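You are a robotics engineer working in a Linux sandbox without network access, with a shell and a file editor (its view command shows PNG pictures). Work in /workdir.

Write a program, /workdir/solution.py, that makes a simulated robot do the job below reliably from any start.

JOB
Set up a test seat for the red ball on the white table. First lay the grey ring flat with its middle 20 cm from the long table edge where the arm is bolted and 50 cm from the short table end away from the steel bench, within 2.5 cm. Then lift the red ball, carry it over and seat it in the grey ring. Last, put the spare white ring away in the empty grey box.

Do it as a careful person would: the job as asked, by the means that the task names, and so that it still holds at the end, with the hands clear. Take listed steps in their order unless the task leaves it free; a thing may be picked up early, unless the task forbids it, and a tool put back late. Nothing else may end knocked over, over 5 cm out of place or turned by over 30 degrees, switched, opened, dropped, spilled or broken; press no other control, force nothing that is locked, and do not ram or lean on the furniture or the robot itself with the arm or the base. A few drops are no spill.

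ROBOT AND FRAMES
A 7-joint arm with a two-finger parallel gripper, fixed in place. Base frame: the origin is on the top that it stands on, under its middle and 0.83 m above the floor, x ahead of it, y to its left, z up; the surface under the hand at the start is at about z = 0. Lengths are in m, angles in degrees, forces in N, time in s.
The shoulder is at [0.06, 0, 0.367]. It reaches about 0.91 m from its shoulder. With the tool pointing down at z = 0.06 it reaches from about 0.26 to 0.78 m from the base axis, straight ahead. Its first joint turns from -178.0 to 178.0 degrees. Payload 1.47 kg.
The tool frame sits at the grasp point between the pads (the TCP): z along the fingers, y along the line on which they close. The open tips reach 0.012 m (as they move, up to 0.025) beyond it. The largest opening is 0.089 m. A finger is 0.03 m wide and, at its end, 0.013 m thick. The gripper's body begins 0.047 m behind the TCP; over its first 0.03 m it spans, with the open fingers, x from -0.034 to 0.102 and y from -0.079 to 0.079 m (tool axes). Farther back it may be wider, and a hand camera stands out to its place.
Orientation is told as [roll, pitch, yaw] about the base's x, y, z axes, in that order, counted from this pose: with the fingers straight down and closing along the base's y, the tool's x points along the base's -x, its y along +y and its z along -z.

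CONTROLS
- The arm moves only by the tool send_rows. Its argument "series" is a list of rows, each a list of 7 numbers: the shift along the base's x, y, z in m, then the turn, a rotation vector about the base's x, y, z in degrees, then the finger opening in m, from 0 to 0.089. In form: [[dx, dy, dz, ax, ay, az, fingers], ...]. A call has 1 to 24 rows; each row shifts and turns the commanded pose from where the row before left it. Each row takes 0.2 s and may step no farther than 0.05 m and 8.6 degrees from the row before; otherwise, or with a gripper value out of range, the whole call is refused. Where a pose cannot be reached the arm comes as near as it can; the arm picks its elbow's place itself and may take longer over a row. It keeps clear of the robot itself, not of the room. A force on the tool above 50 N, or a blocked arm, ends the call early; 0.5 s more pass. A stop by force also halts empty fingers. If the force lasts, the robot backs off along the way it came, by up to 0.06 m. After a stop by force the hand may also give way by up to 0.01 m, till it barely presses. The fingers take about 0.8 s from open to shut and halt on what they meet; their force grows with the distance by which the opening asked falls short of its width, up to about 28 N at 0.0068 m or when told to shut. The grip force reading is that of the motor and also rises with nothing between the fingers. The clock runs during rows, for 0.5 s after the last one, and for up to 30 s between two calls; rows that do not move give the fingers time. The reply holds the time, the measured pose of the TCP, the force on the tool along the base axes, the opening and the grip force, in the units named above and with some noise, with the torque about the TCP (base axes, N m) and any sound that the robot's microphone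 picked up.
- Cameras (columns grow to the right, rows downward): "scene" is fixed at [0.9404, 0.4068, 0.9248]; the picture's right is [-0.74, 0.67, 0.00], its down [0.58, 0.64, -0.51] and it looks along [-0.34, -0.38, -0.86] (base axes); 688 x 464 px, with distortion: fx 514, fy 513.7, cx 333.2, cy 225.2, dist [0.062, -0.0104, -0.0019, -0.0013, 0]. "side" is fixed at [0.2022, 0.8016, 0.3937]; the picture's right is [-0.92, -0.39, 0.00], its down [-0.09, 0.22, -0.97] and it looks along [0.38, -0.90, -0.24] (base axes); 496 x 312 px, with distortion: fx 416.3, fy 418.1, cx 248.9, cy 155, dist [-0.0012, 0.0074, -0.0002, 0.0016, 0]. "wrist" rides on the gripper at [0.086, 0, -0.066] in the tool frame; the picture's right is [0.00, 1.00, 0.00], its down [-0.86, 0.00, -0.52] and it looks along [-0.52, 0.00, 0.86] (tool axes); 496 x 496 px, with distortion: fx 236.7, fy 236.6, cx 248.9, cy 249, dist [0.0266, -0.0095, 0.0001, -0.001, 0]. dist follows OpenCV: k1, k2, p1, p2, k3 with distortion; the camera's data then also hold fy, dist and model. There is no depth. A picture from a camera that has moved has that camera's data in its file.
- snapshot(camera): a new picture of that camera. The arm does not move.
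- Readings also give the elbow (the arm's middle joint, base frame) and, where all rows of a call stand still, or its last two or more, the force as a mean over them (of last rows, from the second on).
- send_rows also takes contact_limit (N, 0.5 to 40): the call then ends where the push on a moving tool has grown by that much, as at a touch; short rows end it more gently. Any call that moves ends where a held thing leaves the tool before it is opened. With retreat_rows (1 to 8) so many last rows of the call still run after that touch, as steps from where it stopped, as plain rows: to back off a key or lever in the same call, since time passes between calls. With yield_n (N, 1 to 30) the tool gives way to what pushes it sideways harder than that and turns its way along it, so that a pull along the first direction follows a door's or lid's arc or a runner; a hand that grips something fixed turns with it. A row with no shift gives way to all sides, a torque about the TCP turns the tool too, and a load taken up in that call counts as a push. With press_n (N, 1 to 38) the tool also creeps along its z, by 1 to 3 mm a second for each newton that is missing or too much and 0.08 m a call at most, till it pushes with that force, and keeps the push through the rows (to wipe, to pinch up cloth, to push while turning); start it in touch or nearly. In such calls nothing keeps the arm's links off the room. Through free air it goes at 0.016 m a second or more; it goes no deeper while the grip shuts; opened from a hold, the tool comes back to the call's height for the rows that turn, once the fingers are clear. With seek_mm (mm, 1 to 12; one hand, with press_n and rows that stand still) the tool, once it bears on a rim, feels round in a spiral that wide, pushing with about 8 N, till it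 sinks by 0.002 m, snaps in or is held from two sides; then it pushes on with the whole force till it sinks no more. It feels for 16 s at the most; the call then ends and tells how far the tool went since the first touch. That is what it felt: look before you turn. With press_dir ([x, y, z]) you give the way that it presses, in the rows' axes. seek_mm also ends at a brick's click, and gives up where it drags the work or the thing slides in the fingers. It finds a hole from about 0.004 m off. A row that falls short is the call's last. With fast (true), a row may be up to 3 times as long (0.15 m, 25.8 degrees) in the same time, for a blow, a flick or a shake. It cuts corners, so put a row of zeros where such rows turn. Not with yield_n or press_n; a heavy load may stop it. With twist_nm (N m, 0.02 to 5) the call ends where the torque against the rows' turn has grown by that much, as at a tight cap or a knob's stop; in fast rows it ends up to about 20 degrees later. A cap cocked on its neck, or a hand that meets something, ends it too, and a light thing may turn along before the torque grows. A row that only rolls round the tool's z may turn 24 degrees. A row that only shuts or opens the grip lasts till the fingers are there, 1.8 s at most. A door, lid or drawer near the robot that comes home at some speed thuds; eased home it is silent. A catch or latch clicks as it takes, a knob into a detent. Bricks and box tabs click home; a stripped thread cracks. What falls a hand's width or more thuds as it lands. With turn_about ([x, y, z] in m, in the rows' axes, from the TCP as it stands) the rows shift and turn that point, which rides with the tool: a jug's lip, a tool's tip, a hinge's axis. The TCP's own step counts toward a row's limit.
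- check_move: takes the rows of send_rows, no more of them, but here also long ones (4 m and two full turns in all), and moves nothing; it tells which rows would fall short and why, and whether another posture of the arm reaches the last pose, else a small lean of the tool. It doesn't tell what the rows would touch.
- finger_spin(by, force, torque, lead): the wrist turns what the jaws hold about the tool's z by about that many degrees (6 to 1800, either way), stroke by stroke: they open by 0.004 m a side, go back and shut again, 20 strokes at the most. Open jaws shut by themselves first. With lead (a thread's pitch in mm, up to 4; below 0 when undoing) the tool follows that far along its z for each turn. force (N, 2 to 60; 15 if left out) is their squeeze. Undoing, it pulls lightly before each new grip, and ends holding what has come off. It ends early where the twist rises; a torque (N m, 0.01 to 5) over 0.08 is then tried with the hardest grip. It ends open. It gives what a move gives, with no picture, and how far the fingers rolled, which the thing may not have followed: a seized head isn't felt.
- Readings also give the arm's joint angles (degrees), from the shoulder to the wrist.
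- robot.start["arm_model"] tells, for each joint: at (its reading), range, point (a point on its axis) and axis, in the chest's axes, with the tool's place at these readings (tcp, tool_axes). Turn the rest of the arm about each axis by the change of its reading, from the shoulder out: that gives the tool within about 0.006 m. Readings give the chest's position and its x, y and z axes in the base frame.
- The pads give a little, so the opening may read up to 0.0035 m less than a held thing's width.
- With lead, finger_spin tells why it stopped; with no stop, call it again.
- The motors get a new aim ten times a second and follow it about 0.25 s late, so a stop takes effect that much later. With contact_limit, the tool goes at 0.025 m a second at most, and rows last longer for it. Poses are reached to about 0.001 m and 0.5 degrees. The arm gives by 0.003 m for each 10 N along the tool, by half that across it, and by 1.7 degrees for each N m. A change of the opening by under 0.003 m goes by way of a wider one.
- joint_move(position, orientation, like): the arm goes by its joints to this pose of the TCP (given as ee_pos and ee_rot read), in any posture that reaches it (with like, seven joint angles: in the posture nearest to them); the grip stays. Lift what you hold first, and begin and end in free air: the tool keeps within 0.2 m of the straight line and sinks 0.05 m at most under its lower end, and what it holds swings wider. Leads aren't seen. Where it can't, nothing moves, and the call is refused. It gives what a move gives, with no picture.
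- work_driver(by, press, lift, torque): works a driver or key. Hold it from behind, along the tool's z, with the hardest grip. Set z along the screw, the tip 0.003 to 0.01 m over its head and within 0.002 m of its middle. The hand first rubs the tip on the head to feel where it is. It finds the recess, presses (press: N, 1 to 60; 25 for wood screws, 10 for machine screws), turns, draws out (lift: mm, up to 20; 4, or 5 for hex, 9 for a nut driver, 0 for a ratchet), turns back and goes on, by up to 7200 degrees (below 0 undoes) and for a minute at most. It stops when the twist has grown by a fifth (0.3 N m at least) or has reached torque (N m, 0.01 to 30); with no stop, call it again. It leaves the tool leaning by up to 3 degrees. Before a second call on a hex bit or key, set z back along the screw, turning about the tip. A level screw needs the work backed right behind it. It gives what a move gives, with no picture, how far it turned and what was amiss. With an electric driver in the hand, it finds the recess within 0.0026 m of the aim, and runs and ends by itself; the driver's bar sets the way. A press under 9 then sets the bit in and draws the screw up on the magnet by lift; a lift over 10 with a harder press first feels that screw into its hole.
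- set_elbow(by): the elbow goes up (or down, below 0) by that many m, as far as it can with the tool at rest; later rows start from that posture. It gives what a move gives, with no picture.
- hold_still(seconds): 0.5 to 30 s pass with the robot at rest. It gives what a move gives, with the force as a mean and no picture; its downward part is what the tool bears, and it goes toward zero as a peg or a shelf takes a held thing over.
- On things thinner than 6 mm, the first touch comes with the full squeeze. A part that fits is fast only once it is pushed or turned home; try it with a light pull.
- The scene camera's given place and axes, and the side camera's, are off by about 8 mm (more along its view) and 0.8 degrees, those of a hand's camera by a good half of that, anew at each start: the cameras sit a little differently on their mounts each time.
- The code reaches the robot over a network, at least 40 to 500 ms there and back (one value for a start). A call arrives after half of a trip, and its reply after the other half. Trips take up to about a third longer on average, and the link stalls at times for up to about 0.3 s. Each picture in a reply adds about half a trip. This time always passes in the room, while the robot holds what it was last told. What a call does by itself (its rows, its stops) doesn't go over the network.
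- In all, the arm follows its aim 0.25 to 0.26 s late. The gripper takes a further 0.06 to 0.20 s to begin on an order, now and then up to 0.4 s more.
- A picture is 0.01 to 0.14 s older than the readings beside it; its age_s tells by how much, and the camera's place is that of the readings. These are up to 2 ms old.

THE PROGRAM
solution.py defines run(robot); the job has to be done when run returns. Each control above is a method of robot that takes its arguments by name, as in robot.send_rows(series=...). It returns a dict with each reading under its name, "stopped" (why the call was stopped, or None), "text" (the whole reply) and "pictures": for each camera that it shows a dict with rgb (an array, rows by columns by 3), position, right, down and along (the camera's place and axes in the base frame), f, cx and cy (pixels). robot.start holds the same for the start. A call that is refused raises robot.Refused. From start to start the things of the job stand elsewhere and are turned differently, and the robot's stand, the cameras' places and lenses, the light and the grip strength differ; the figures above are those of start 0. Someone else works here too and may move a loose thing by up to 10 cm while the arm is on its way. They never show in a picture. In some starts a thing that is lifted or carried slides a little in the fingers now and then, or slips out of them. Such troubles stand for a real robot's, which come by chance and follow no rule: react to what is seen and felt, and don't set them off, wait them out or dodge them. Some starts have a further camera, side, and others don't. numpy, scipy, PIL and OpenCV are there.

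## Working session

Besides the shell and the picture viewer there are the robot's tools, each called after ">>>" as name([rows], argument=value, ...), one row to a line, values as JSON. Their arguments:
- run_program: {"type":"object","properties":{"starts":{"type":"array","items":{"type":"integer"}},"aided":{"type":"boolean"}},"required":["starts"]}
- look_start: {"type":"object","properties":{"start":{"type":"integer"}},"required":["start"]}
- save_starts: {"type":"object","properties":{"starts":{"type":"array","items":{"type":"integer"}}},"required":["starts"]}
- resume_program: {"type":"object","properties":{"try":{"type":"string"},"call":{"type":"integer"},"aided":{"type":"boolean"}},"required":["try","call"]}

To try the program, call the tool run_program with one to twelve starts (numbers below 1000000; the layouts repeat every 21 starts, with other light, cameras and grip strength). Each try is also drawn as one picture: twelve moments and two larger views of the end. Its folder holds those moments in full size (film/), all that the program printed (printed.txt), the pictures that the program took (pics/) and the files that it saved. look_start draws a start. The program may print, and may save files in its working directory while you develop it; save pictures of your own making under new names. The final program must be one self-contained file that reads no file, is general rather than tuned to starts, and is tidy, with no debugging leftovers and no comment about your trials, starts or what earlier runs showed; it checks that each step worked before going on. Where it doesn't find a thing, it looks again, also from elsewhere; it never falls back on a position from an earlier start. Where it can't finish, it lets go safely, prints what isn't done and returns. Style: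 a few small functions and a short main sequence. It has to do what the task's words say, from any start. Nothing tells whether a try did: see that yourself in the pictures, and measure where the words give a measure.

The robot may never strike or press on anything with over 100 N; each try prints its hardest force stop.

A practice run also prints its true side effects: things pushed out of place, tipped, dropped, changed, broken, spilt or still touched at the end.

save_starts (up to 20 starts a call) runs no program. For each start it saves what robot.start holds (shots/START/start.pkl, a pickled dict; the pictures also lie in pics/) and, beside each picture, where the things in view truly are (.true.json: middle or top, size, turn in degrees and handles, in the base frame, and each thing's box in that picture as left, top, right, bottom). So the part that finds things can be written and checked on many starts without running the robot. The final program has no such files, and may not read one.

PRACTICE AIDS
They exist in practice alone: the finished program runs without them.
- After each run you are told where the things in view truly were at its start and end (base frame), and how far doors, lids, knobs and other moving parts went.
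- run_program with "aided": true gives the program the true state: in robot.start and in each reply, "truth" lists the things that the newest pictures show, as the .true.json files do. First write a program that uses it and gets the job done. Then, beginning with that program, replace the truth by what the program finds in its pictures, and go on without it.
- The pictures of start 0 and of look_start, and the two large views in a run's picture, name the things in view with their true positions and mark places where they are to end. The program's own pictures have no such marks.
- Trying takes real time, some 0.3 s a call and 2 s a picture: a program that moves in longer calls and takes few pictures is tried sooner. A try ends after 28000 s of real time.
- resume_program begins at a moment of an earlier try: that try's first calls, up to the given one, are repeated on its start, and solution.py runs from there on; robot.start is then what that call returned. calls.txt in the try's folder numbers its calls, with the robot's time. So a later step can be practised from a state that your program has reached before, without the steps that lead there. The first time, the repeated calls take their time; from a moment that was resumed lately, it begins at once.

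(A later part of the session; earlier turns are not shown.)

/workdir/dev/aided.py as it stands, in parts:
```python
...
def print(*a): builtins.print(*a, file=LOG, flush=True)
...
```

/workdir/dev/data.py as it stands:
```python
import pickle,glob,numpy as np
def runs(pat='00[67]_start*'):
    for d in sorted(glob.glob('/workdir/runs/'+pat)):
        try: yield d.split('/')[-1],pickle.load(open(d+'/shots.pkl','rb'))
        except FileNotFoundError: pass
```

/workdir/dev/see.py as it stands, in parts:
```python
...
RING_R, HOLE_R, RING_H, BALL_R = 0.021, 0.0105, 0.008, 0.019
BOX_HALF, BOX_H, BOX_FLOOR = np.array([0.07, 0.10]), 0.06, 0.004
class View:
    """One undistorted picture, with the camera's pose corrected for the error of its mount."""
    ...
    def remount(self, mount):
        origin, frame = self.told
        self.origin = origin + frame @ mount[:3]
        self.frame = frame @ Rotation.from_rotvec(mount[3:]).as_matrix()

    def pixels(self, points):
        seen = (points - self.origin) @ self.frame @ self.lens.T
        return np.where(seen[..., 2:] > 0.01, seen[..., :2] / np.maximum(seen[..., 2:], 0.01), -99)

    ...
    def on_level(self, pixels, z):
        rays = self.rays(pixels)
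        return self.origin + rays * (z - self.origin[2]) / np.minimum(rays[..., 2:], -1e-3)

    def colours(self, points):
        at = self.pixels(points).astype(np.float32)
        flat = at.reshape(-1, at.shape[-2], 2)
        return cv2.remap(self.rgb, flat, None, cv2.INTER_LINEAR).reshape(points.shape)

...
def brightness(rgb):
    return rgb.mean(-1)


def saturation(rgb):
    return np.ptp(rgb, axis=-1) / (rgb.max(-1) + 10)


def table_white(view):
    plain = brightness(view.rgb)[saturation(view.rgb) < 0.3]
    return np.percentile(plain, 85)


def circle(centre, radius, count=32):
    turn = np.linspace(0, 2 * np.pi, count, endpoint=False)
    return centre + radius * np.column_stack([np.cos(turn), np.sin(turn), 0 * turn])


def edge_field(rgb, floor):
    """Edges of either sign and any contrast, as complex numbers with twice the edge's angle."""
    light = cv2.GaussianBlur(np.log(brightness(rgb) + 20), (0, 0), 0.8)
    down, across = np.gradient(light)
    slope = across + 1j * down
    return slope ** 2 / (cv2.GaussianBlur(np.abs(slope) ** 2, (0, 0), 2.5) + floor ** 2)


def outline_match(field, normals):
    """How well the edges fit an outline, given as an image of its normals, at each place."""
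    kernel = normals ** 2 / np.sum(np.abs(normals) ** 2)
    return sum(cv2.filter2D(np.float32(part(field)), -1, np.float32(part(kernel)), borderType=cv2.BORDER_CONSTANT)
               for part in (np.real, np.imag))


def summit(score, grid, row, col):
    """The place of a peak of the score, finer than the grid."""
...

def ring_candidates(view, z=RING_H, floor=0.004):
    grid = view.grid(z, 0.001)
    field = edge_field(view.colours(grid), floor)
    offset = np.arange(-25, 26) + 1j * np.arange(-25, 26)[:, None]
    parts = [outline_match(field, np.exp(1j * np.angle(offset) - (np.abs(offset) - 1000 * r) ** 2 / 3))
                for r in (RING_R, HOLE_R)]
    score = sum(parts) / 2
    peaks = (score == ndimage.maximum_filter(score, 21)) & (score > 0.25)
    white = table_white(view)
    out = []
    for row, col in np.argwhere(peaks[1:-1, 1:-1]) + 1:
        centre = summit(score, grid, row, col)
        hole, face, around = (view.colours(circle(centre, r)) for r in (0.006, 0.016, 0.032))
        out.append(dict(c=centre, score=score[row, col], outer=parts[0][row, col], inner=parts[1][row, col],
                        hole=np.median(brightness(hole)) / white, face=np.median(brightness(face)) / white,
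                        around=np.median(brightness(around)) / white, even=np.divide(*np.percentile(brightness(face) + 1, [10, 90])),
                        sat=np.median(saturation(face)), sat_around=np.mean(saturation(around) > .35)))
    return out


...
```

```bash
cd /workdir/dev; python3 - <<'E'
s=open('see.py').read()
s=s[:s.index('def ring_candidates')]+'''
def is_table(rgb, white):
    return (brightness(rgb) > 0.55 * white) & (saturation(rgb) < 0.35)


def find_rings(view, z=RING_H):
    """The centres of the top faces of the grey and the white ring, if they lie flat in sight."""
    grid = view.grid(z, 0.001)
    field = edge_field(view.colours(grid), 0.004)
    offset = np.arange(-25, 26) + 1j * np.arange(-25, 26)[:, None]
    score = np.mean([outline_match(field, np.exp(1j * np.angle(offset) - (np.abs(offset) - 1000 * r) ** 2 / 3))
                     for r in (RING_R, HOLE_R)], axis=0)
    peaks = np.argwhere(((score == ndimage.maximum_filter(score, 21)) & (score > 0.65))[1:-1, 1:-1]) + 1
    white, found = table_white(view), {}
    for row, col in sorted(peaks, key=lambda peak: -score[tuple(peak)]):
        centre = summit(score, grid, row, col)
        hole, face, around = (view.colours(circle(centre, r)) for r in (0.006, 0.016, 0.032))
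        dim, shade, bright = np.percentile(brightness(face), [10, 50, 90])
        ground = np.median(brightness(around))
        if dim < 0.55 * bright or np.median(saturation(face)) > 0.2 or np.mean(saturation(around) > 0.35) > 0.4:
            continue
        on_table = np.mean(is_table(around, white)) > 0.5
        if shade > 0.88 * ground and shade > 1.12 * np.median(brightness(hole)) and (on_table or score[row, col] > 1.15):
            found.setdefault("white", centre)
        elif 0.35 * ground < shade < 0.9 * ground and on_table:
            found.setdefault("grey", centre)
    return found


def red_spheres(view):
    """For each round red patch: where a ball of that apparent size would be, and how much table is round it."""
    red, green, blue = np.moveaxis(cv2.GaussianBlur(view.rgb, (0, 0), 0.7), -1, 0)
    mask = (red > 1.5 * np.maximum(green, blue) + 8).astype(np.uint8)
    for contour in cv2.findContours(mask, cv2.RETR_EXTERNAL, cv2.CHAIN_APPROX_NONE)[0]:
        hull = cv2.convexHull(contour)[:, 0]
        if len(hull) < 8:
            continue
        rays = view.rays(hull)
        axis = np.linalg.lstsq(rays, np.ones(len(rays)), rcond=None)[0]
        axis /= np.linalg.norm(axis)
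        angles = np.arccos(np.clip(rays @ axis, -1, 1))
        centre = view.origin + axis * BALL_R / np.sin(angles.mean())
        outline = circle(0, BALL_R) @ np.linalg.svd(axis[None])[2][[1, 2, 0]]
        whole = cv2.contourArea(np.float32(view.pixels(centre + outline)))
        if angles.std() < 0.06 * angles.mean() and cv2.contourArea(hull) > 0.7 * whole:
            yield centre, np.mean(is_table(view.colours(centre + 1.4 * outline), table_white(view)))


def find_ball(view, z=BALL_R):
    for centre, free in sorted(red_spheres(view), key=lambda sphere: -sphere[1]):
        place = view.on_level(view.pixels(centre), z)
        if free > 0.5 and np.linalg.norm(place - centre) < 0.2 * np.linalg.norm(place - view.origin):
            return {"ball": place}
    return {}


def calibrate(views):
    """The error of the wrist camera's mount that makes all views agree on where the things lie."""
    sightings = [(view, name, view.pixels(place), place[2])
                 for view in views for name, place in (find_rings(view) | find_ball(view)).items()]

    def misfit(mount):
        for view in views:
            view.remount(mount)
        errors = [mount / np.repeat([0.004, 0.008], 3)]
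        for thing in {name for _, name, _, _ in sightings}:
            places = np.array([view.on_level(pixel, z) for view, name, pixel, z in sightings if name == thing])
            errors.append((places - places.mean(0))[:, :2].ravel() / 0.001)
        return np.concatenate(errors)
    fit = optimize.least_squares(misfit, np.zeros(6), loss="soft_l1", x_scale=0.005)
    r=misfit(fit.x)
    return fit.x, len(sightings), np.abs(r[6:]).max()


def drop_offs(view):
    """Points where the bright table top meets the dark floor, and the outward direction at each."""
    grid, white = view.grid(0.0, 0.002), table_white(view)
    rgb = cv2.GaussianBlur(view.colours(grid), (0, 0), 1.0)
    rows, cols = np.nonzero(cv2.Canny(np.uint8(brightness(rgb)), 0.2 * white, 0.3 * white, L2gradient=True))
    down, across = (slope[rows, cols] for slope in np.gradient(brightness(rgb)))
    outward = -np.column_stack([across, down, 0 * down]) / (np.hypot(across, down)[:, None] + 1e-9)
    points = grid[rows, cols]
    inside, beyond = view.colours(points - 0.01 * outward), view.colours(points + 0.014 * outward)
    floor = (brightness(beyond) < 0.45 * brightness(inside)) & (brightness(beyond) > 3) & (saturation(beyond) < 0.35)
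    keep = is_table(inside, white) & floor
    return points[keep], outward[keep]


def best_line(points, outward, normal, low, high):
    """The points on the best supported edge that faces along the normal and lies from low to high."""
    offsets = points @ normal
    facing = (outward @ normal > 0.97) & (offsets > low) & (offsets < high)
    counts, bins = np.histogram(offsets[facing], np.arange(low, high, 0.004))
    return points[facing & (np.abs(offsets - bins[np.convolve(counts, [1, 1, 1], "same").argmax()] - 0.002) < 0.008)]


def heading(degrees):
    return np.array([np.cos(np.radians(degrees)), np.sin(np.radians(degrees)), 0.0])


def find_table(views):
    points, outward = map(np.vstack, zip(*map(drop_offs, views)))
    edge = max((best_line(points, outward, heading(a), 0.03, 0.35) for a in range(360)), key=len)
    if len(edge) < 100:
        return None
    along = np.linalg.svd(edge - edge.mean(0), full_matrices=False)[2][0]
    along *= np.sign(along[0])
    foot = edge.mean(0) - (edge.mean(0) @ along) * along
    end = best_line(points, outward, along, 0.6, 1.6)
    return along, foot, (np.median(end @ along) if len(end) > 30 else None), len(edge), len(end)


def find_box(view):
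    """The middle and the turn of the grey box, from its rim."""
    step = 0.002
    grid, white = view.grid(BOX_H, step), table_white(view)
    rgb = view.colours(grid)
    field = edge_field(rgb, 0.01)
    grey = (saturation(rgb) < 0.25) & (brightness(rgb) > 0.15 * white) & (brightness(rgb) < 0.8 * white)
    filled = cv2.blur(np.float32(grey), (55, 55)) > 0.85
    offset = step * (np.arange(-64, 65) + 1j * np.arange(-64, 65)[:, None])

    def match(degrees):
        turn = np.exp(1j * np.radians(degrees))
        x, y = np.abs((offset / turn).real) - BOX_HALF[0], np.abs((offset / turn).imag) - BOX_HALF[1]
        score = filled * outline_match(field, turn * np.where(x > y, 1, 1j) * np.exp(-(np.maximum(x, y) / 0.004) ** 2))
        row, col = np.add(np.unravel_index(score[1:-1, 1:-1].argmax(), score[1:-1, 1:-1].shape), 1)
        return score[row, col], degrees, summit(score, grid, row, col)
    rough = max(map(match, range(0, 180, 5)))[1]
    return max(map(match, range(rough - 3, rough + 4)))
'''
open('see.py','w').write(s)
E
cat > t6.py <<'E'
from data import *; from see import *
import time,sys
from multiprocessing import Pool
cv2.setNumThreads(1); np.set_printoptions(suppress=True,precision=1,linewidth=200)
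def job(a):
    n,sh=a; S={s['tag']:s for s in sh}; T=S['far']['T']; out=n[9:]
    views=[View(S[k]['pic']) for k in('home','near','left','right','far')]
    a0=find_table(views[:1])
    m,ns,mx=calibrate(views)
    along,foot,end,n1,n2=find_table(views)
    goal=foot*(1-.2/np.linalg.norm(foot))+(end-.5)*along
    out+=f" mount {m*1e3} n{ns} max{mx:.1f} ang0 {np.degrees(np.cross(a0[0],T['u'])[2]):.1f} goal {np.array([(goal-T['goal'])@T['u'],(goal-T['goal'])@T['v']])*1e3} {n1} {n2}"
    out+='\n     '
    for tag,k in[('hover_grey','grey'),('low_grey','grey'),('over_ball','grey'),('hover_ball','ball'),('low_ball','ball'),('hover_white','white'),('low_white','white')]:
        v=View(S[tag]['pic'],m); f=find_ball(v) if k=='ball' else find_rings(v)
        out+=f" {(f[k]-S[tag]['T'][k])[:2]*1e3 if k in f else 'MISS '+tag}"
    out+='\n      box'
    for tag in('home','near','far','over_white','after_white'):
        sc,deg,c=find_box(View(S[tag]['pic'],m)); t=S[tag]['T']
        out+=f" | {sc:.2f}"+(f" {(c-t['box'])[:2]*1e3} {(deg-t['boxyaw']+90)%180-90:.0f}" if 'box' in t else '')
    return out
if __name__=='__main__':
    t=time.time()
    with Pool(2) as p: print('\n'.join(p.map(job,list(runs()))))
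    print(time.time()-t)
E
python3 t6.py
```

```text
0 mount [ 0.6  4.9  4.8  5.7 -3.9 -8.1] n11 max3.3 ang0 0.5 goal [-0.9  1.4] 1590 233
      [-0.5  0.4] [-0.7  0.4] [-1.  0.] [-1.  -0.1] [-1.6 -0.2] [-0.6  0.1] [-1.1 -0. ]
      box | 1.11 [-12.9  22.3] -14 | 1.06 [-876.2  124.5] -15 | 1.45 [0.9 0.5] 0 | 1.38 [-1.7 -0.1] 1 | 1.35 [-1.5  0.1] 1
2 mount [ 0.3  2.  -2.1  3.3  3.9 -6.8] n11 max0.8 ang0 -40.4 goal [-2.7  1.4] 1596 292
      [-1.2 -0.5] [-1.3 -0.7] [-0.8  0.3] [-1.8  0.1] MISS low_ball [-1.7 -0.6] [-1.5 -0.6]
      box | 0.93 [ 324.7 -997.5] 42 | 1.01 [-270.9   28.5] -3 | 1.16 [-0.7  1.8] 0 | 0.96 [-1.9  0.4] -1 | 1.01 [-1.9  1. ] -1
8 mount [ 0.1  2.1  4.1  0.9  3.5 -5.1] n11 max0.5 ang0 0.2 goal [-1.5  4.6] 2174 342
      [1.9 0.5] [1.9 0.3] [2.2 0.9] [2.  0.8] [1.8 0.9] [1.8 1. ] [2.1 0.9]
      box | 0.96 [ 362.4 1069.9] -12 | 1.01 [ 45.  429.4] 33 | 1.25 [ 1.1 -0.9] 1 | 1.04 [1.6 0.5] 1 | 1.10 [ 1.6 -0.6] 1
9 mount [ 0.4  1.9  0.6 -4.6  7.3 -5.7] n13 max0.4 ang0 0.3 goal [-0.   1.9] 2071 371
      [ 0.5 -0.7] [ 0.2 -0.4] [ 0.2 -1.7] [ 0.1 -1.2] [-0.1 -1.2] [ 0.4 -1.2] [ 0.3 -1.3]
      box | 1.00 [ 333.7 1125. ] -71 | 1.00 [ 55.8 419.7] -26 | 1.33 [ 0.6 -3.2] 0 | 1.24 [-0.1 -1.3] 0 | 1.27 [-0.2 -1.2] 0
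22 mount [-0.8  3.9  7.8 -2.3 -3.5 -8.4] n10 max0.6 ang0 0.5 goal [-2.4 -0.6] 1554 172
      [ 1.  -0.8] [ 1.2 -0.9] [ 0.9 -0.4] [ 0.8 -1. ] [ 0.6 -0.6] [ 0.9 -0.8] [ 1.1 -0.6]
      box | 0.95 [ -7.3 535.6] 83 | 0.98 [-270.1  399.2] 83 | 1.37 [ 1.7 -2.5] 0 | 0.86 [ 1.1 -0.9] 0 | 0.99 [ 2. -1.] 0
24 mount [ -4.4   5.2 -10.7  -4.3  -2.3  -2.9] n8 max0.3 ang0 0.4 goal [-1.1  0.8] 1882 377
      [-1.7 -0.9] [-2.1 -0.6] [-2.1 -0.8] [-1.5 -0.4] [-2.   0.2] [-1.3 -0.6] [-1.8 -0.4]
      box | 0.99 [ 382.8 1083.1] -47 | 1.07 [ 97.3 343.7] -2 | 1.14 [ 0.7 -2.1] 0 | 1.08 [-0.6 -1.4] 0 | 1.14 [-0.7 -1.9] 0
25 mount [  6.1  -0.5 -10.9   1.6   5.6   2.2] n11 max0.5 ang0 -0.3 goal [-0.3  0.7] 1675 368
      [1.5 0.9] [1.6 0.8] [1.2 1. ] [0.7 0.8] [0.4 0.7] [1.  0.5] [0.7 0.1]
      box | 0.93 [ 221.  -977.2] -46 | 1.02 [-336.3   39.1] 88 | 1.18 [1.8 0.9] 0 | 0.50 [-373.5 -118.6] -19 | 0.85 [ -7.  -45.2] -90
26 mount [ 1.6 -0.1 -2.5  6.8 -4.1 -0.5] n11 max0.3 ang0 -40.5 goal [-3.6 -1. ] 1672 365
      [ 1.9 -0.6] [ 2.1 -0.3] [ 1.4 -1.3] [ 1.2 -0.7] [ 1.4 -0.3] [ 0.7 -1.2] [ 0.4 -0.5]
      box | 0.93 [ 245.3 -907.9] 35 | 1.05 [-314.3   79.7] -10 | 1.11 [0.3 1.3] -1 | 0.84 [ 2.8 -0.1] 0 | 0.92 [2.7 0.4] 0
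27 mount [-0.5 -2.5  8.   6.1  0.7 -2.9] n7 max0.4 ang0 0.6 goal [-2.3  1.5] 1644 359
      [-2.4  0.3] [-2.1  0.5] [-0.9  0.8] [-1.9  0.2] [-2.5  0.2] [-0.5  0.2] [-0.5  0.6]
      box | 0.95 [ 144.  -882.8] -29 | 1.01 [-417.4   44.9] 16 | 1.36 [ 0.8 -0. ] 0 | 0.97 [-10.6  -4.1] 1 | 1.02 [-0.1  1.2] 0
28 mount [  2.4   0.5  -1.5 -11.5  -1.4  -1.8] n12 max2.0 ang0 -0.0 goal [-2.3  2.2] 1479 176
      [-1.6  1. ] [-1.7  1. ] [-1.5  0.7] [-0.9  0.8] [-1.2  0.5] [-0.9  0.9] [-1.2  0.4]
      box | 0.97 [  5.1 547.8] 16 | 0.99 [-282.1  337.5] -74 | 1.44 [1.4 3. ] 0 | 0.68 [-571.6  281.8] 83 | 0.68 [-564.9  -77.3] -5
31 mount [ 2.4 -0.2 -4.8 -1.   5.7 -6.5] n9 max0.5 ang0 0.4 goal [-3.4  1.6] 2147 294
      [-1.6  0.8] [-1.5  0.5] [-2.  -0.3] [-2.1 -0.1] [-2.  -0.1] [-1.7  0.1] [-1.4  0.2]
      box | 0.99 [ 321.6 1015.3] 22 | 1.03 [ 45.8 361. ] -25 | 1.17 [0.6 0. ] 0 | 1.12 [0.  0.2] 0 | 1.11 [0.2 0.1] 0
32 mount [ 2.3  2.9  9.   1.4  1.  -2.4] n14 max0.8 ang0 0.0 goal [-2.1  1.2] 2185 351
      [ 0.1 -2. ] [ 0.  -2.5] [-0.7 -2.5] [-0.2 -2. ] [-0.2 -2.4] [ 0.3 -2.7] [ 0.1 -2.6]
      box | 1.00 [ 344.1 1038.9] -87 | 1.03 [ 27.  408.2] -42 | 1.24 [ 1. -2.] 0 | 1.09 [-1.1 -1.9] 0 | 1.08 [-1.5 -2. ] 0
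33 mount [ 0.6  4.6 -2.8  3.4  0.   6.6] n12 max0.4 ang0 -0.4 goal [-2.2  2.7] 1527 191
      [-0.6  1.5] [-0.9  1.6] [-0.9  1.4] [-0.9  1.6] [-1.2  1.3] [-0.6  1.3] [-0.7  1.6]
      box | 0.95 [ 12.5 418.8] 77 | 1.03 [-247.2  285.4] 76 | 1.21 [ 188.8 -260.8] -14 | 1.10 [-0.2  1.5] -1 | 1.21 [-0.   1.7] 0
35 mount [-1.1 -0.  -2.5  4.4  3.5  3.2] n9 max0.4 ang0 -0.2 goal [-1.7  1.2] 1519 136
      [-0.2  1.1] [-0.1  0.7] [0.5 0.6] [0.2 0.5] [-0.3  0.5] [0.2 0.5] [-0.2  0.5]
      box | 0.94 [ -2.9 550.8] -75 | 0.97 [-268.4  410.8] -75 | 1.24 [2.1 3. ] 0 | 0.98 [-0.9  1.4] 0 | 1.03 [0.4 1.3] -1
38 mount [-1.1  2.  -5.9 -2.3  0.4  1.9] n12 max0.4 ang0 -0.1 goal [-3.   2.6] 1543 262
      [0.3 2.2] [0.1 2. ] [0.2 2. ] [0.4 2.1] [0.3 2.7] [0.3 2.5] [0.3 2.1]
      box | 1.46 [3.  1.6] -1 | 0.99 [-292.2  259.2] 87 | 1.31 [2.1 1.9] 0 | 1.38 [0.2 1.5] 0 | 1.31 [0.3 1.9] 0
39 mount [ -1.8   4.1  -6.6 -15.3   3.6  -0.6] n11 max0.6 ang0 -0.2 goal [-2.5  3.7] 1516 196
      [1.  2.5] [1.1 2.3] [0.6 2.5] [0.9 2.5] MISS low_ball [0.8 2.9] [0.9 2.5]
      box | 0.99 [-70.9 495.3] 41 | 1.01 [-295.6  280.4] -49 | 1.19 [2.8 5.1] 0 | 0.97 [-0.1  3.8] 1 | 0.99 [0.7 3.8] 0
91.07115697860718
```

```bash
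cd /workdir; ls; ls dev runs; cat dev/aided.py
```

```text
dev
pics
runs
shots
solution.py
start0
dev:
aided.py
cand.pkl
data.py
lib.py
log.sh
m0.png
m1.png
m2.png
mont.py
see.py
shots.py
t1.py
t2.py
t3.py
t4.py
t5.py
t6.py

runs:
003_start9
004_start0
005_start0
005_start14
006_start0
006_start2
006_start8
006_start9
007_start22
007_start24
007_start25
007_start26
007_start27
007_start28
007_start31
007_start32
007_start33
007_start35
007_start38
007_start39
import itertools, pickle
import numpy as np
from scipy.spatial import cKDTree
from scipy.spatial.transform import Rotation

np.set_printoptions(suppress=True, linewidth=200)
import builtins
LOG = open('log.txt', 'w')
def print(*a): builtins.print(*a, file=LOG, flush=True)
SHOULDER = np.array([0.06, 0.0, 0.367])
CAMERA = np.array([0.086, 0.0, -0.066])
PLATE = ((-0.14, 0.137), (-0.137, 0.212), (0.065, 0.10))
UP = np.array([0.0, 0.0, 1.0])
OPEN, READY, HOVER = 0.089, 0.062, 0.09
DIAMETER = dict(grey=.042, white=.042, ball=.038)

def axes(yaw, tilt):
    return Rotation.from_euler("ZY", [yaw, -tilt], degrees=True).as_matrix() @ np.diag([1.0, -1.0, -1.0])
def pose_for(tool_point, place, yaw, tilt):
    return np.r_[place - axes(yaw, tilt) @ tool_point, yaw, tilt]
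def backed(pose, d):
    return np.r_[pose[:3] - d * axes(*pose[3:])[:, 2], pose[3:]]
def bearing(p):
    return np.degrees(np.arctan2(p[1], p[0] - SHOULDER[0]))
def tip_reach(w):
    return np.sqrt(0.055**2 - (w / 2 - 0.009) ** 2) - 0.0297
def shell(*spans, step=0.006):
    g = np.stack(np.meshgrid(*[np.linspace(a, b, int(abs(b - a) / step) + 2) for a, b in spans]), -1).reshape(-1, 3)
    return g[np.isclose(g[:, :, None], np.array(spans)).any((1, 2))]
def hand_points(w, closed):
    h = w / 2
    side = [((-.016, .016), (closed / 2, h + .013), (-.015, tip_reach(closed))), ((-.015, .015), (h, h + .022), (-.03, -.012)),
            ((-.012, .012), (h, h + .034), (-.047, -.03)), ((-.008, .008), (.05, .086), (-.08, -.043))]
    mid = [((-.027, .027), (-.05, .05), (-.08, -.045)), ((-.037, .037), (-.05, .05), (-.2, -.08)),
           ((-.057, -.035), (-.02, .02), (-.12, -.079)), ((.076, .112), (-.014, .014), (-.095, -.059))]
    s = np.vstack([shell(*b, step=.01) for b in side])
    return np.vstack([s, s * [1, -1, 1]] + [shell(*b, step=.012) for b in mid])
def stretch(pose):
    z = axes(*pose[3:])[:, 2]
    d = SHOULDER - pose[:3] + 0.247 * z
    return np.hypot(np.linalg.norm(d - (d @ z) * z) - 0.076, d @ z)
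def steps(poses, R, w):
    rows = []
    for a, b in zip(poses, poses[1:]):
        Rb = axes(*b[3:])
        rows.append([*(b - a)[:3].tolist(), *Rotation.from_matrix(Rb @ R.T).as_rotvec(degrees=True).tolist(), w]); R = Rb
    return rows

class Arm:
    def __init__(s, robot):
        s.robot, s.r, s.w, s.aim = robot, robot.start, OPEN, None
    def R(s):
        return Rotation.from_euler("xyz", s.r["ee_rot"], degrees=True).as_matrix() @ np.diag([-1.0, 1.0, -1.0])
    def pose(s):
        R = s.R()
        return np.r_[s.r["ee_pos"], np.degrees([np.arctan2(R[0, 1], -R[1, 1]), np.arcsin(R[2, 0])])]
    def move(s, goal, speed=.22, **g):
        def count(d): return int(np.pi / 2 * max(np.linalg.norm(d[:3]) / (speed * .2), np.linalg.norm(d[3:]) / 8)) + 2
        legs = -(-count(goal - s.pose()) // 22)
        for left in range(legs, 0, -1):
            a = s.pose() if s.aim is None else s.aim; d = (goal - a) / left
            t = (1 - np.cos(np.linspace(0, np.pi, min(count(d), 24) + 1))) / 2
            s.r = s.robot.send_rows(series=steps(a + t[:, None] * d, s.R() if s.aim is None else axes(*a[3:]), s.w), **g)
            s.aim = None if s.r["stopped"] else a + d
            if s.r["stopped"]: break
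        print('MOVE', s.r['clock'], goal.round(4), 'err', ((s.pose() - goal) * [1e3, 1e3, 1e3, 1, 1]).round(1), str(s.r['stopped'])[:60], s.r['force'], s.r['width'], s.r['joint angles'], [l for l in s.r['text'].split('\n') if 'sound' in l or 'hear' in l])
        if s.r['stopped'] and 'as was asked' not in s.r['stopped']: print(s.r['text'])
        return not s.r["stopped"]
    def grip(s, w):
        s.w = w
        s.r = s.robot.send_rows(series=[[0, 0, 0, 0, 0, 0, w]])
        print('GRIP', w, s.r['width'], s.r['gripper_force'], s.r['force'], s.r['ee_pos'], s.r['stopped'])
    def can(s, *poses):
        c = s.robot.check_move(series=steps([s.pose(), *poses], s.R(), s.w))
        if 'would fall short' in c: print('NO', poses[-1].round(3), c['text'][:100])
        return 'would fall short' not in c

def clearance(tree, pose, pts):
    R = axes(*pose[3:]); P = pose[:3] + pts @ R.T
    return tree.query(np.vstack([P - d * R[:, 2] for d in (0, .015, .03, .05, .07, .09)]), distance_upper_bound=.03)[0].min().clip(0, .03)
def best(arm, opts):
    for cost, pose, *rest in sorted(opts, key=lambda o: o[0])[:40]:
        if arm.can(backed(pose, HOVER), pose):
            print('PLAN', round(cost, 3), pose.round(3), rest, 'stretch', round(stretch(pose), 3)); return pose, *rest
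def grip_point(name, tilt):
    t = np.radians(tilt)
    x = 0 if name == 'ball' else -0.010 * np.clip(tilt / 20, -1, 1)
    drop = 0.013 if name == 'ball' else 0.003
    return np.array([x, 0, tip_reach(DIAMETER[name]) - (drop - 0.015 * abs(np.sin(t)) - x * np.sin(t)) / np.cos(t)])
def run(robot):
    arm = Arm(robot); shots = []; T = {}
    def note(tr):
        g = [t['top'] for t in tr if t['name'] == 'grey ball seat']
        if g: T['grey'] = np.r_[g[0][:2], .004]
        for t in tr:
            if 'table' in t['name']:
                a = np.radians(t['yaw'] + 180); u = np.array([np.cos(a), np.sin(a), 0]); v = np.cross(UP, u)
                T.update(u=u, v=v, goal=np.array(t['top']) + .23 * u - .07 * v)
            if t['name'] == 'ball seat' and 'grey' in T and np.hypot(*(t['centre'] - T['grey'])[:2]) > .02: T['white'] = np.array(t['centre'])
            if t['name'] == 'test ball' and ((t['centre'][2] < .021 and 'ball' not in T) or ('ball' in T and np.linalg.norm(t['centre'] - T['ball']) < .03)): T['ball'] = np.array(t['centre'])
            if t['name'] == 'spare box': T['box'] = np.array(t['top']); T['boxyaw'] = t['yaw']
    def snap(tag):
        x = robot.snapshot(camera='wrist'); note(x['truth'])
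        shots.append(dict(tag=tag, pic=x['pictures']['wrist'], truth=x['truth'], pose=arm.pose(), width=arm.r['width'], T=dict(T)))
    note(robot.start['truth'])
    home = pose_for(CAMERA, np.array([.49, 0, .52]), 0, 31)
    arm.r = robot.joint_move(position=home[:3].tolist(), orientation=[0, 31, 180], like=[0, -40, 0, 148, 0, 41, 0])
    snap('home')
    u, v = T['u'], T['v']; foot = (T['goal'] @ v + .2) * v; ya = np.degrees(np.arctan2(u[1], u[0]))
    def view(tag, a, b, h, dy, tilt):
        arm.move(pose_for(CAMERA, foot + a * u + b * v + h * UP, ya + dy, tilt))
        if abs(arm.r['joint angles'][2]) > 50:
            arm.r = robot.joint_move(position=arm.r['ee_pos'], orientation=arm.r['ee_rot'], like=[ya, -30, 0, 140, 0, 41, 0]); arm.aim = None
            print('RESET', arm.r['joint angles'], arm.r['clock'])
        snap(tag)
    view('near', .45, -.16, .42, 0, 20); view('left', .5, 0, .3, 70, 10); view('right', .5, -.3, .3, -70, 10); view('far', .80, -.16, .42, 0, 31)
    def tree(skip):
        P = [shell(*PLATE)]
        b = shell((-.07, .07), (-.1, .1), (0, .06), step=.004); b = b[(abs(b[:, 0]) > .069) | (abs(b[:, 1]) > .099)]
        b = np.vstack([b, b * [.955, .97, 1]])
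        P.append(Rotation.from_euler('z', T['boxyaw'], degrees=True).apply(b) + T['box'] * [1, 1, 0])
        for n in DIAMETER:
            if n != skip and not (n == 'grey' and skip == 'ball' and T.get('seating')): P.append(T[n] + shell((-.018, .018), (-.018, .018), (-.004, .019 if n == 'ball' else .004)))
        c = T['goal']
        for (a, b, sa, sb, h) in [(-.03, -.23, .07, .1, .06), (-.19, -.23, .07, .1, .06), (-.28, -.17, .09, .06, .045)]:
            P.append(c + shell((a - sa, a + sa), (b - sb, b + sb), (0, h)) @ np.array([u, v, UP]))
        return cKDTree(np.vstack(P))
    def options(name, place, tilts, gp):
        tr = tree(name); pts = hand_points(READY, DIAMETER[name]); out = []
        for tilt, dy in itertools.product(tilts, range(-105, 106, 15)):
            pose = pose_for(gp(tilt), place, bearing(place) + dy, tilt)
            if not .15 < stretch(pose) < .642 or stretch(backed(pose, HOVER)) < .15: continue
            c = clearance(tr, pose, pts)
            if c > .004: out.append((abs(tilt) / 10 + abs(dy) / 90 + 10 * (1 - min(c, .022) / .022) ** 2, pose, gp(tilt), c))
        return out
    def pick(name):
        arm.grip(READY)
        for k in range(3):
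            place = T[name].copy()
            pose, gp, c = best(arm, options(name, place, range(-25, 36, 5), lambda t: grip_point(name, t)))
            arm.move(backed(pose, HOVER)); snap('hover_' + name)
            arm.move(backed(pose, .035)); snap('low_' + name)
            if np.linalg.norm(T[name] - place) < .004: break
            arm.move(backed(pose, HOVER))
        arm.move(pose, contact_limit=4); snap('at_' + name)
        arm.grip(0); snap('shut_' + name)
        arm.move(backed(pose, HOVER), speed=.1); snap('lifted_' + name)
        return pose, gp
    def put(name, pose, extra):
        arm.move(backed(pose, HOVER), speed=.12); snap('over_' + name)
        arm.move(backed(pose, .02), speed=.1)
        arm.move(backed(pose, -extra), contact_limit=2); snap('down_' + name)
        arm.grip(DIAMETER[name] + .014); snap('open_' + name)
        arm.move(backed(pose, HOVER), speed=.1); snap('after_' + name)
    try:
        pose, gp = pick('grey')
        put('grey', best(arm, options('grey', T['goal'] + .004 * UP, [pose[4]], lambda t: gp))[0], .001)
        view('near2', .45, -.16, .42, 0, 20)
        pose, gp = pick('ball')
        T['seating'] = True
        put('ball', best(arm, options('ball', T['grey'] + .02 * UP, [0], lambda t: gp))[0], .002)
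        T['ball'] = T['grey'] + .02 * UP
        view('near3', .45, -.16, .42, 0, 20)
        pose, gp = pick('white')
        a = np.linspace(0, 2 * np.pi, 16, endpoint=False)
        ring = np.vstack([np.c_[.021 * np.cos(a), .021 * np.sin(a), 0 * a + h] for h in (-.004, .004)]) @ axes(*pose[3:]) + gp
        pts = np.vstack([hand_points(.056, .042), ring]); tr = tree('white'); out = []
        B = Rotation.from_euler('z', T['boxyaw'], degrees=True)
        for gap in np.arange(0, .06, .005):
            for x, y, tilt, dy in itertools.product(np.arange(-.03, .031, .01), np.arange(-.06, .061, .02), range(15, 46, 5), (0,)):
                place = T['box'] + B.apply([x, y, 0]); p = pose_for(gp, place, bearing(place) + dy, tilt)
                p[2] += .004 + gap - (p[2] + pts @ axes(*p[3:])[2]).min()
                if stretch(p) > .642: continue
                c = clearance(tr, p, pts[(pts[:, 2] > -.125) & (pts[:, 0] < .05)][::1]) if len(out) < 60 else 0
                if c > .008: out.append((abs(tilt - pose[4]) / 30 + abs(dy) / 90 + 10 * (1 - c / .03) ** 2, p, gap, c))
            if out: break
        put('white', best(arm, out)[0], 0)
        view('far2', .80, -.16, .42, 0, 31); view('near4', .45, -.16, .42, 0, 20)
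    finally:
        pickle.dump(shots, open('shots.pkl', 'wb'))
```

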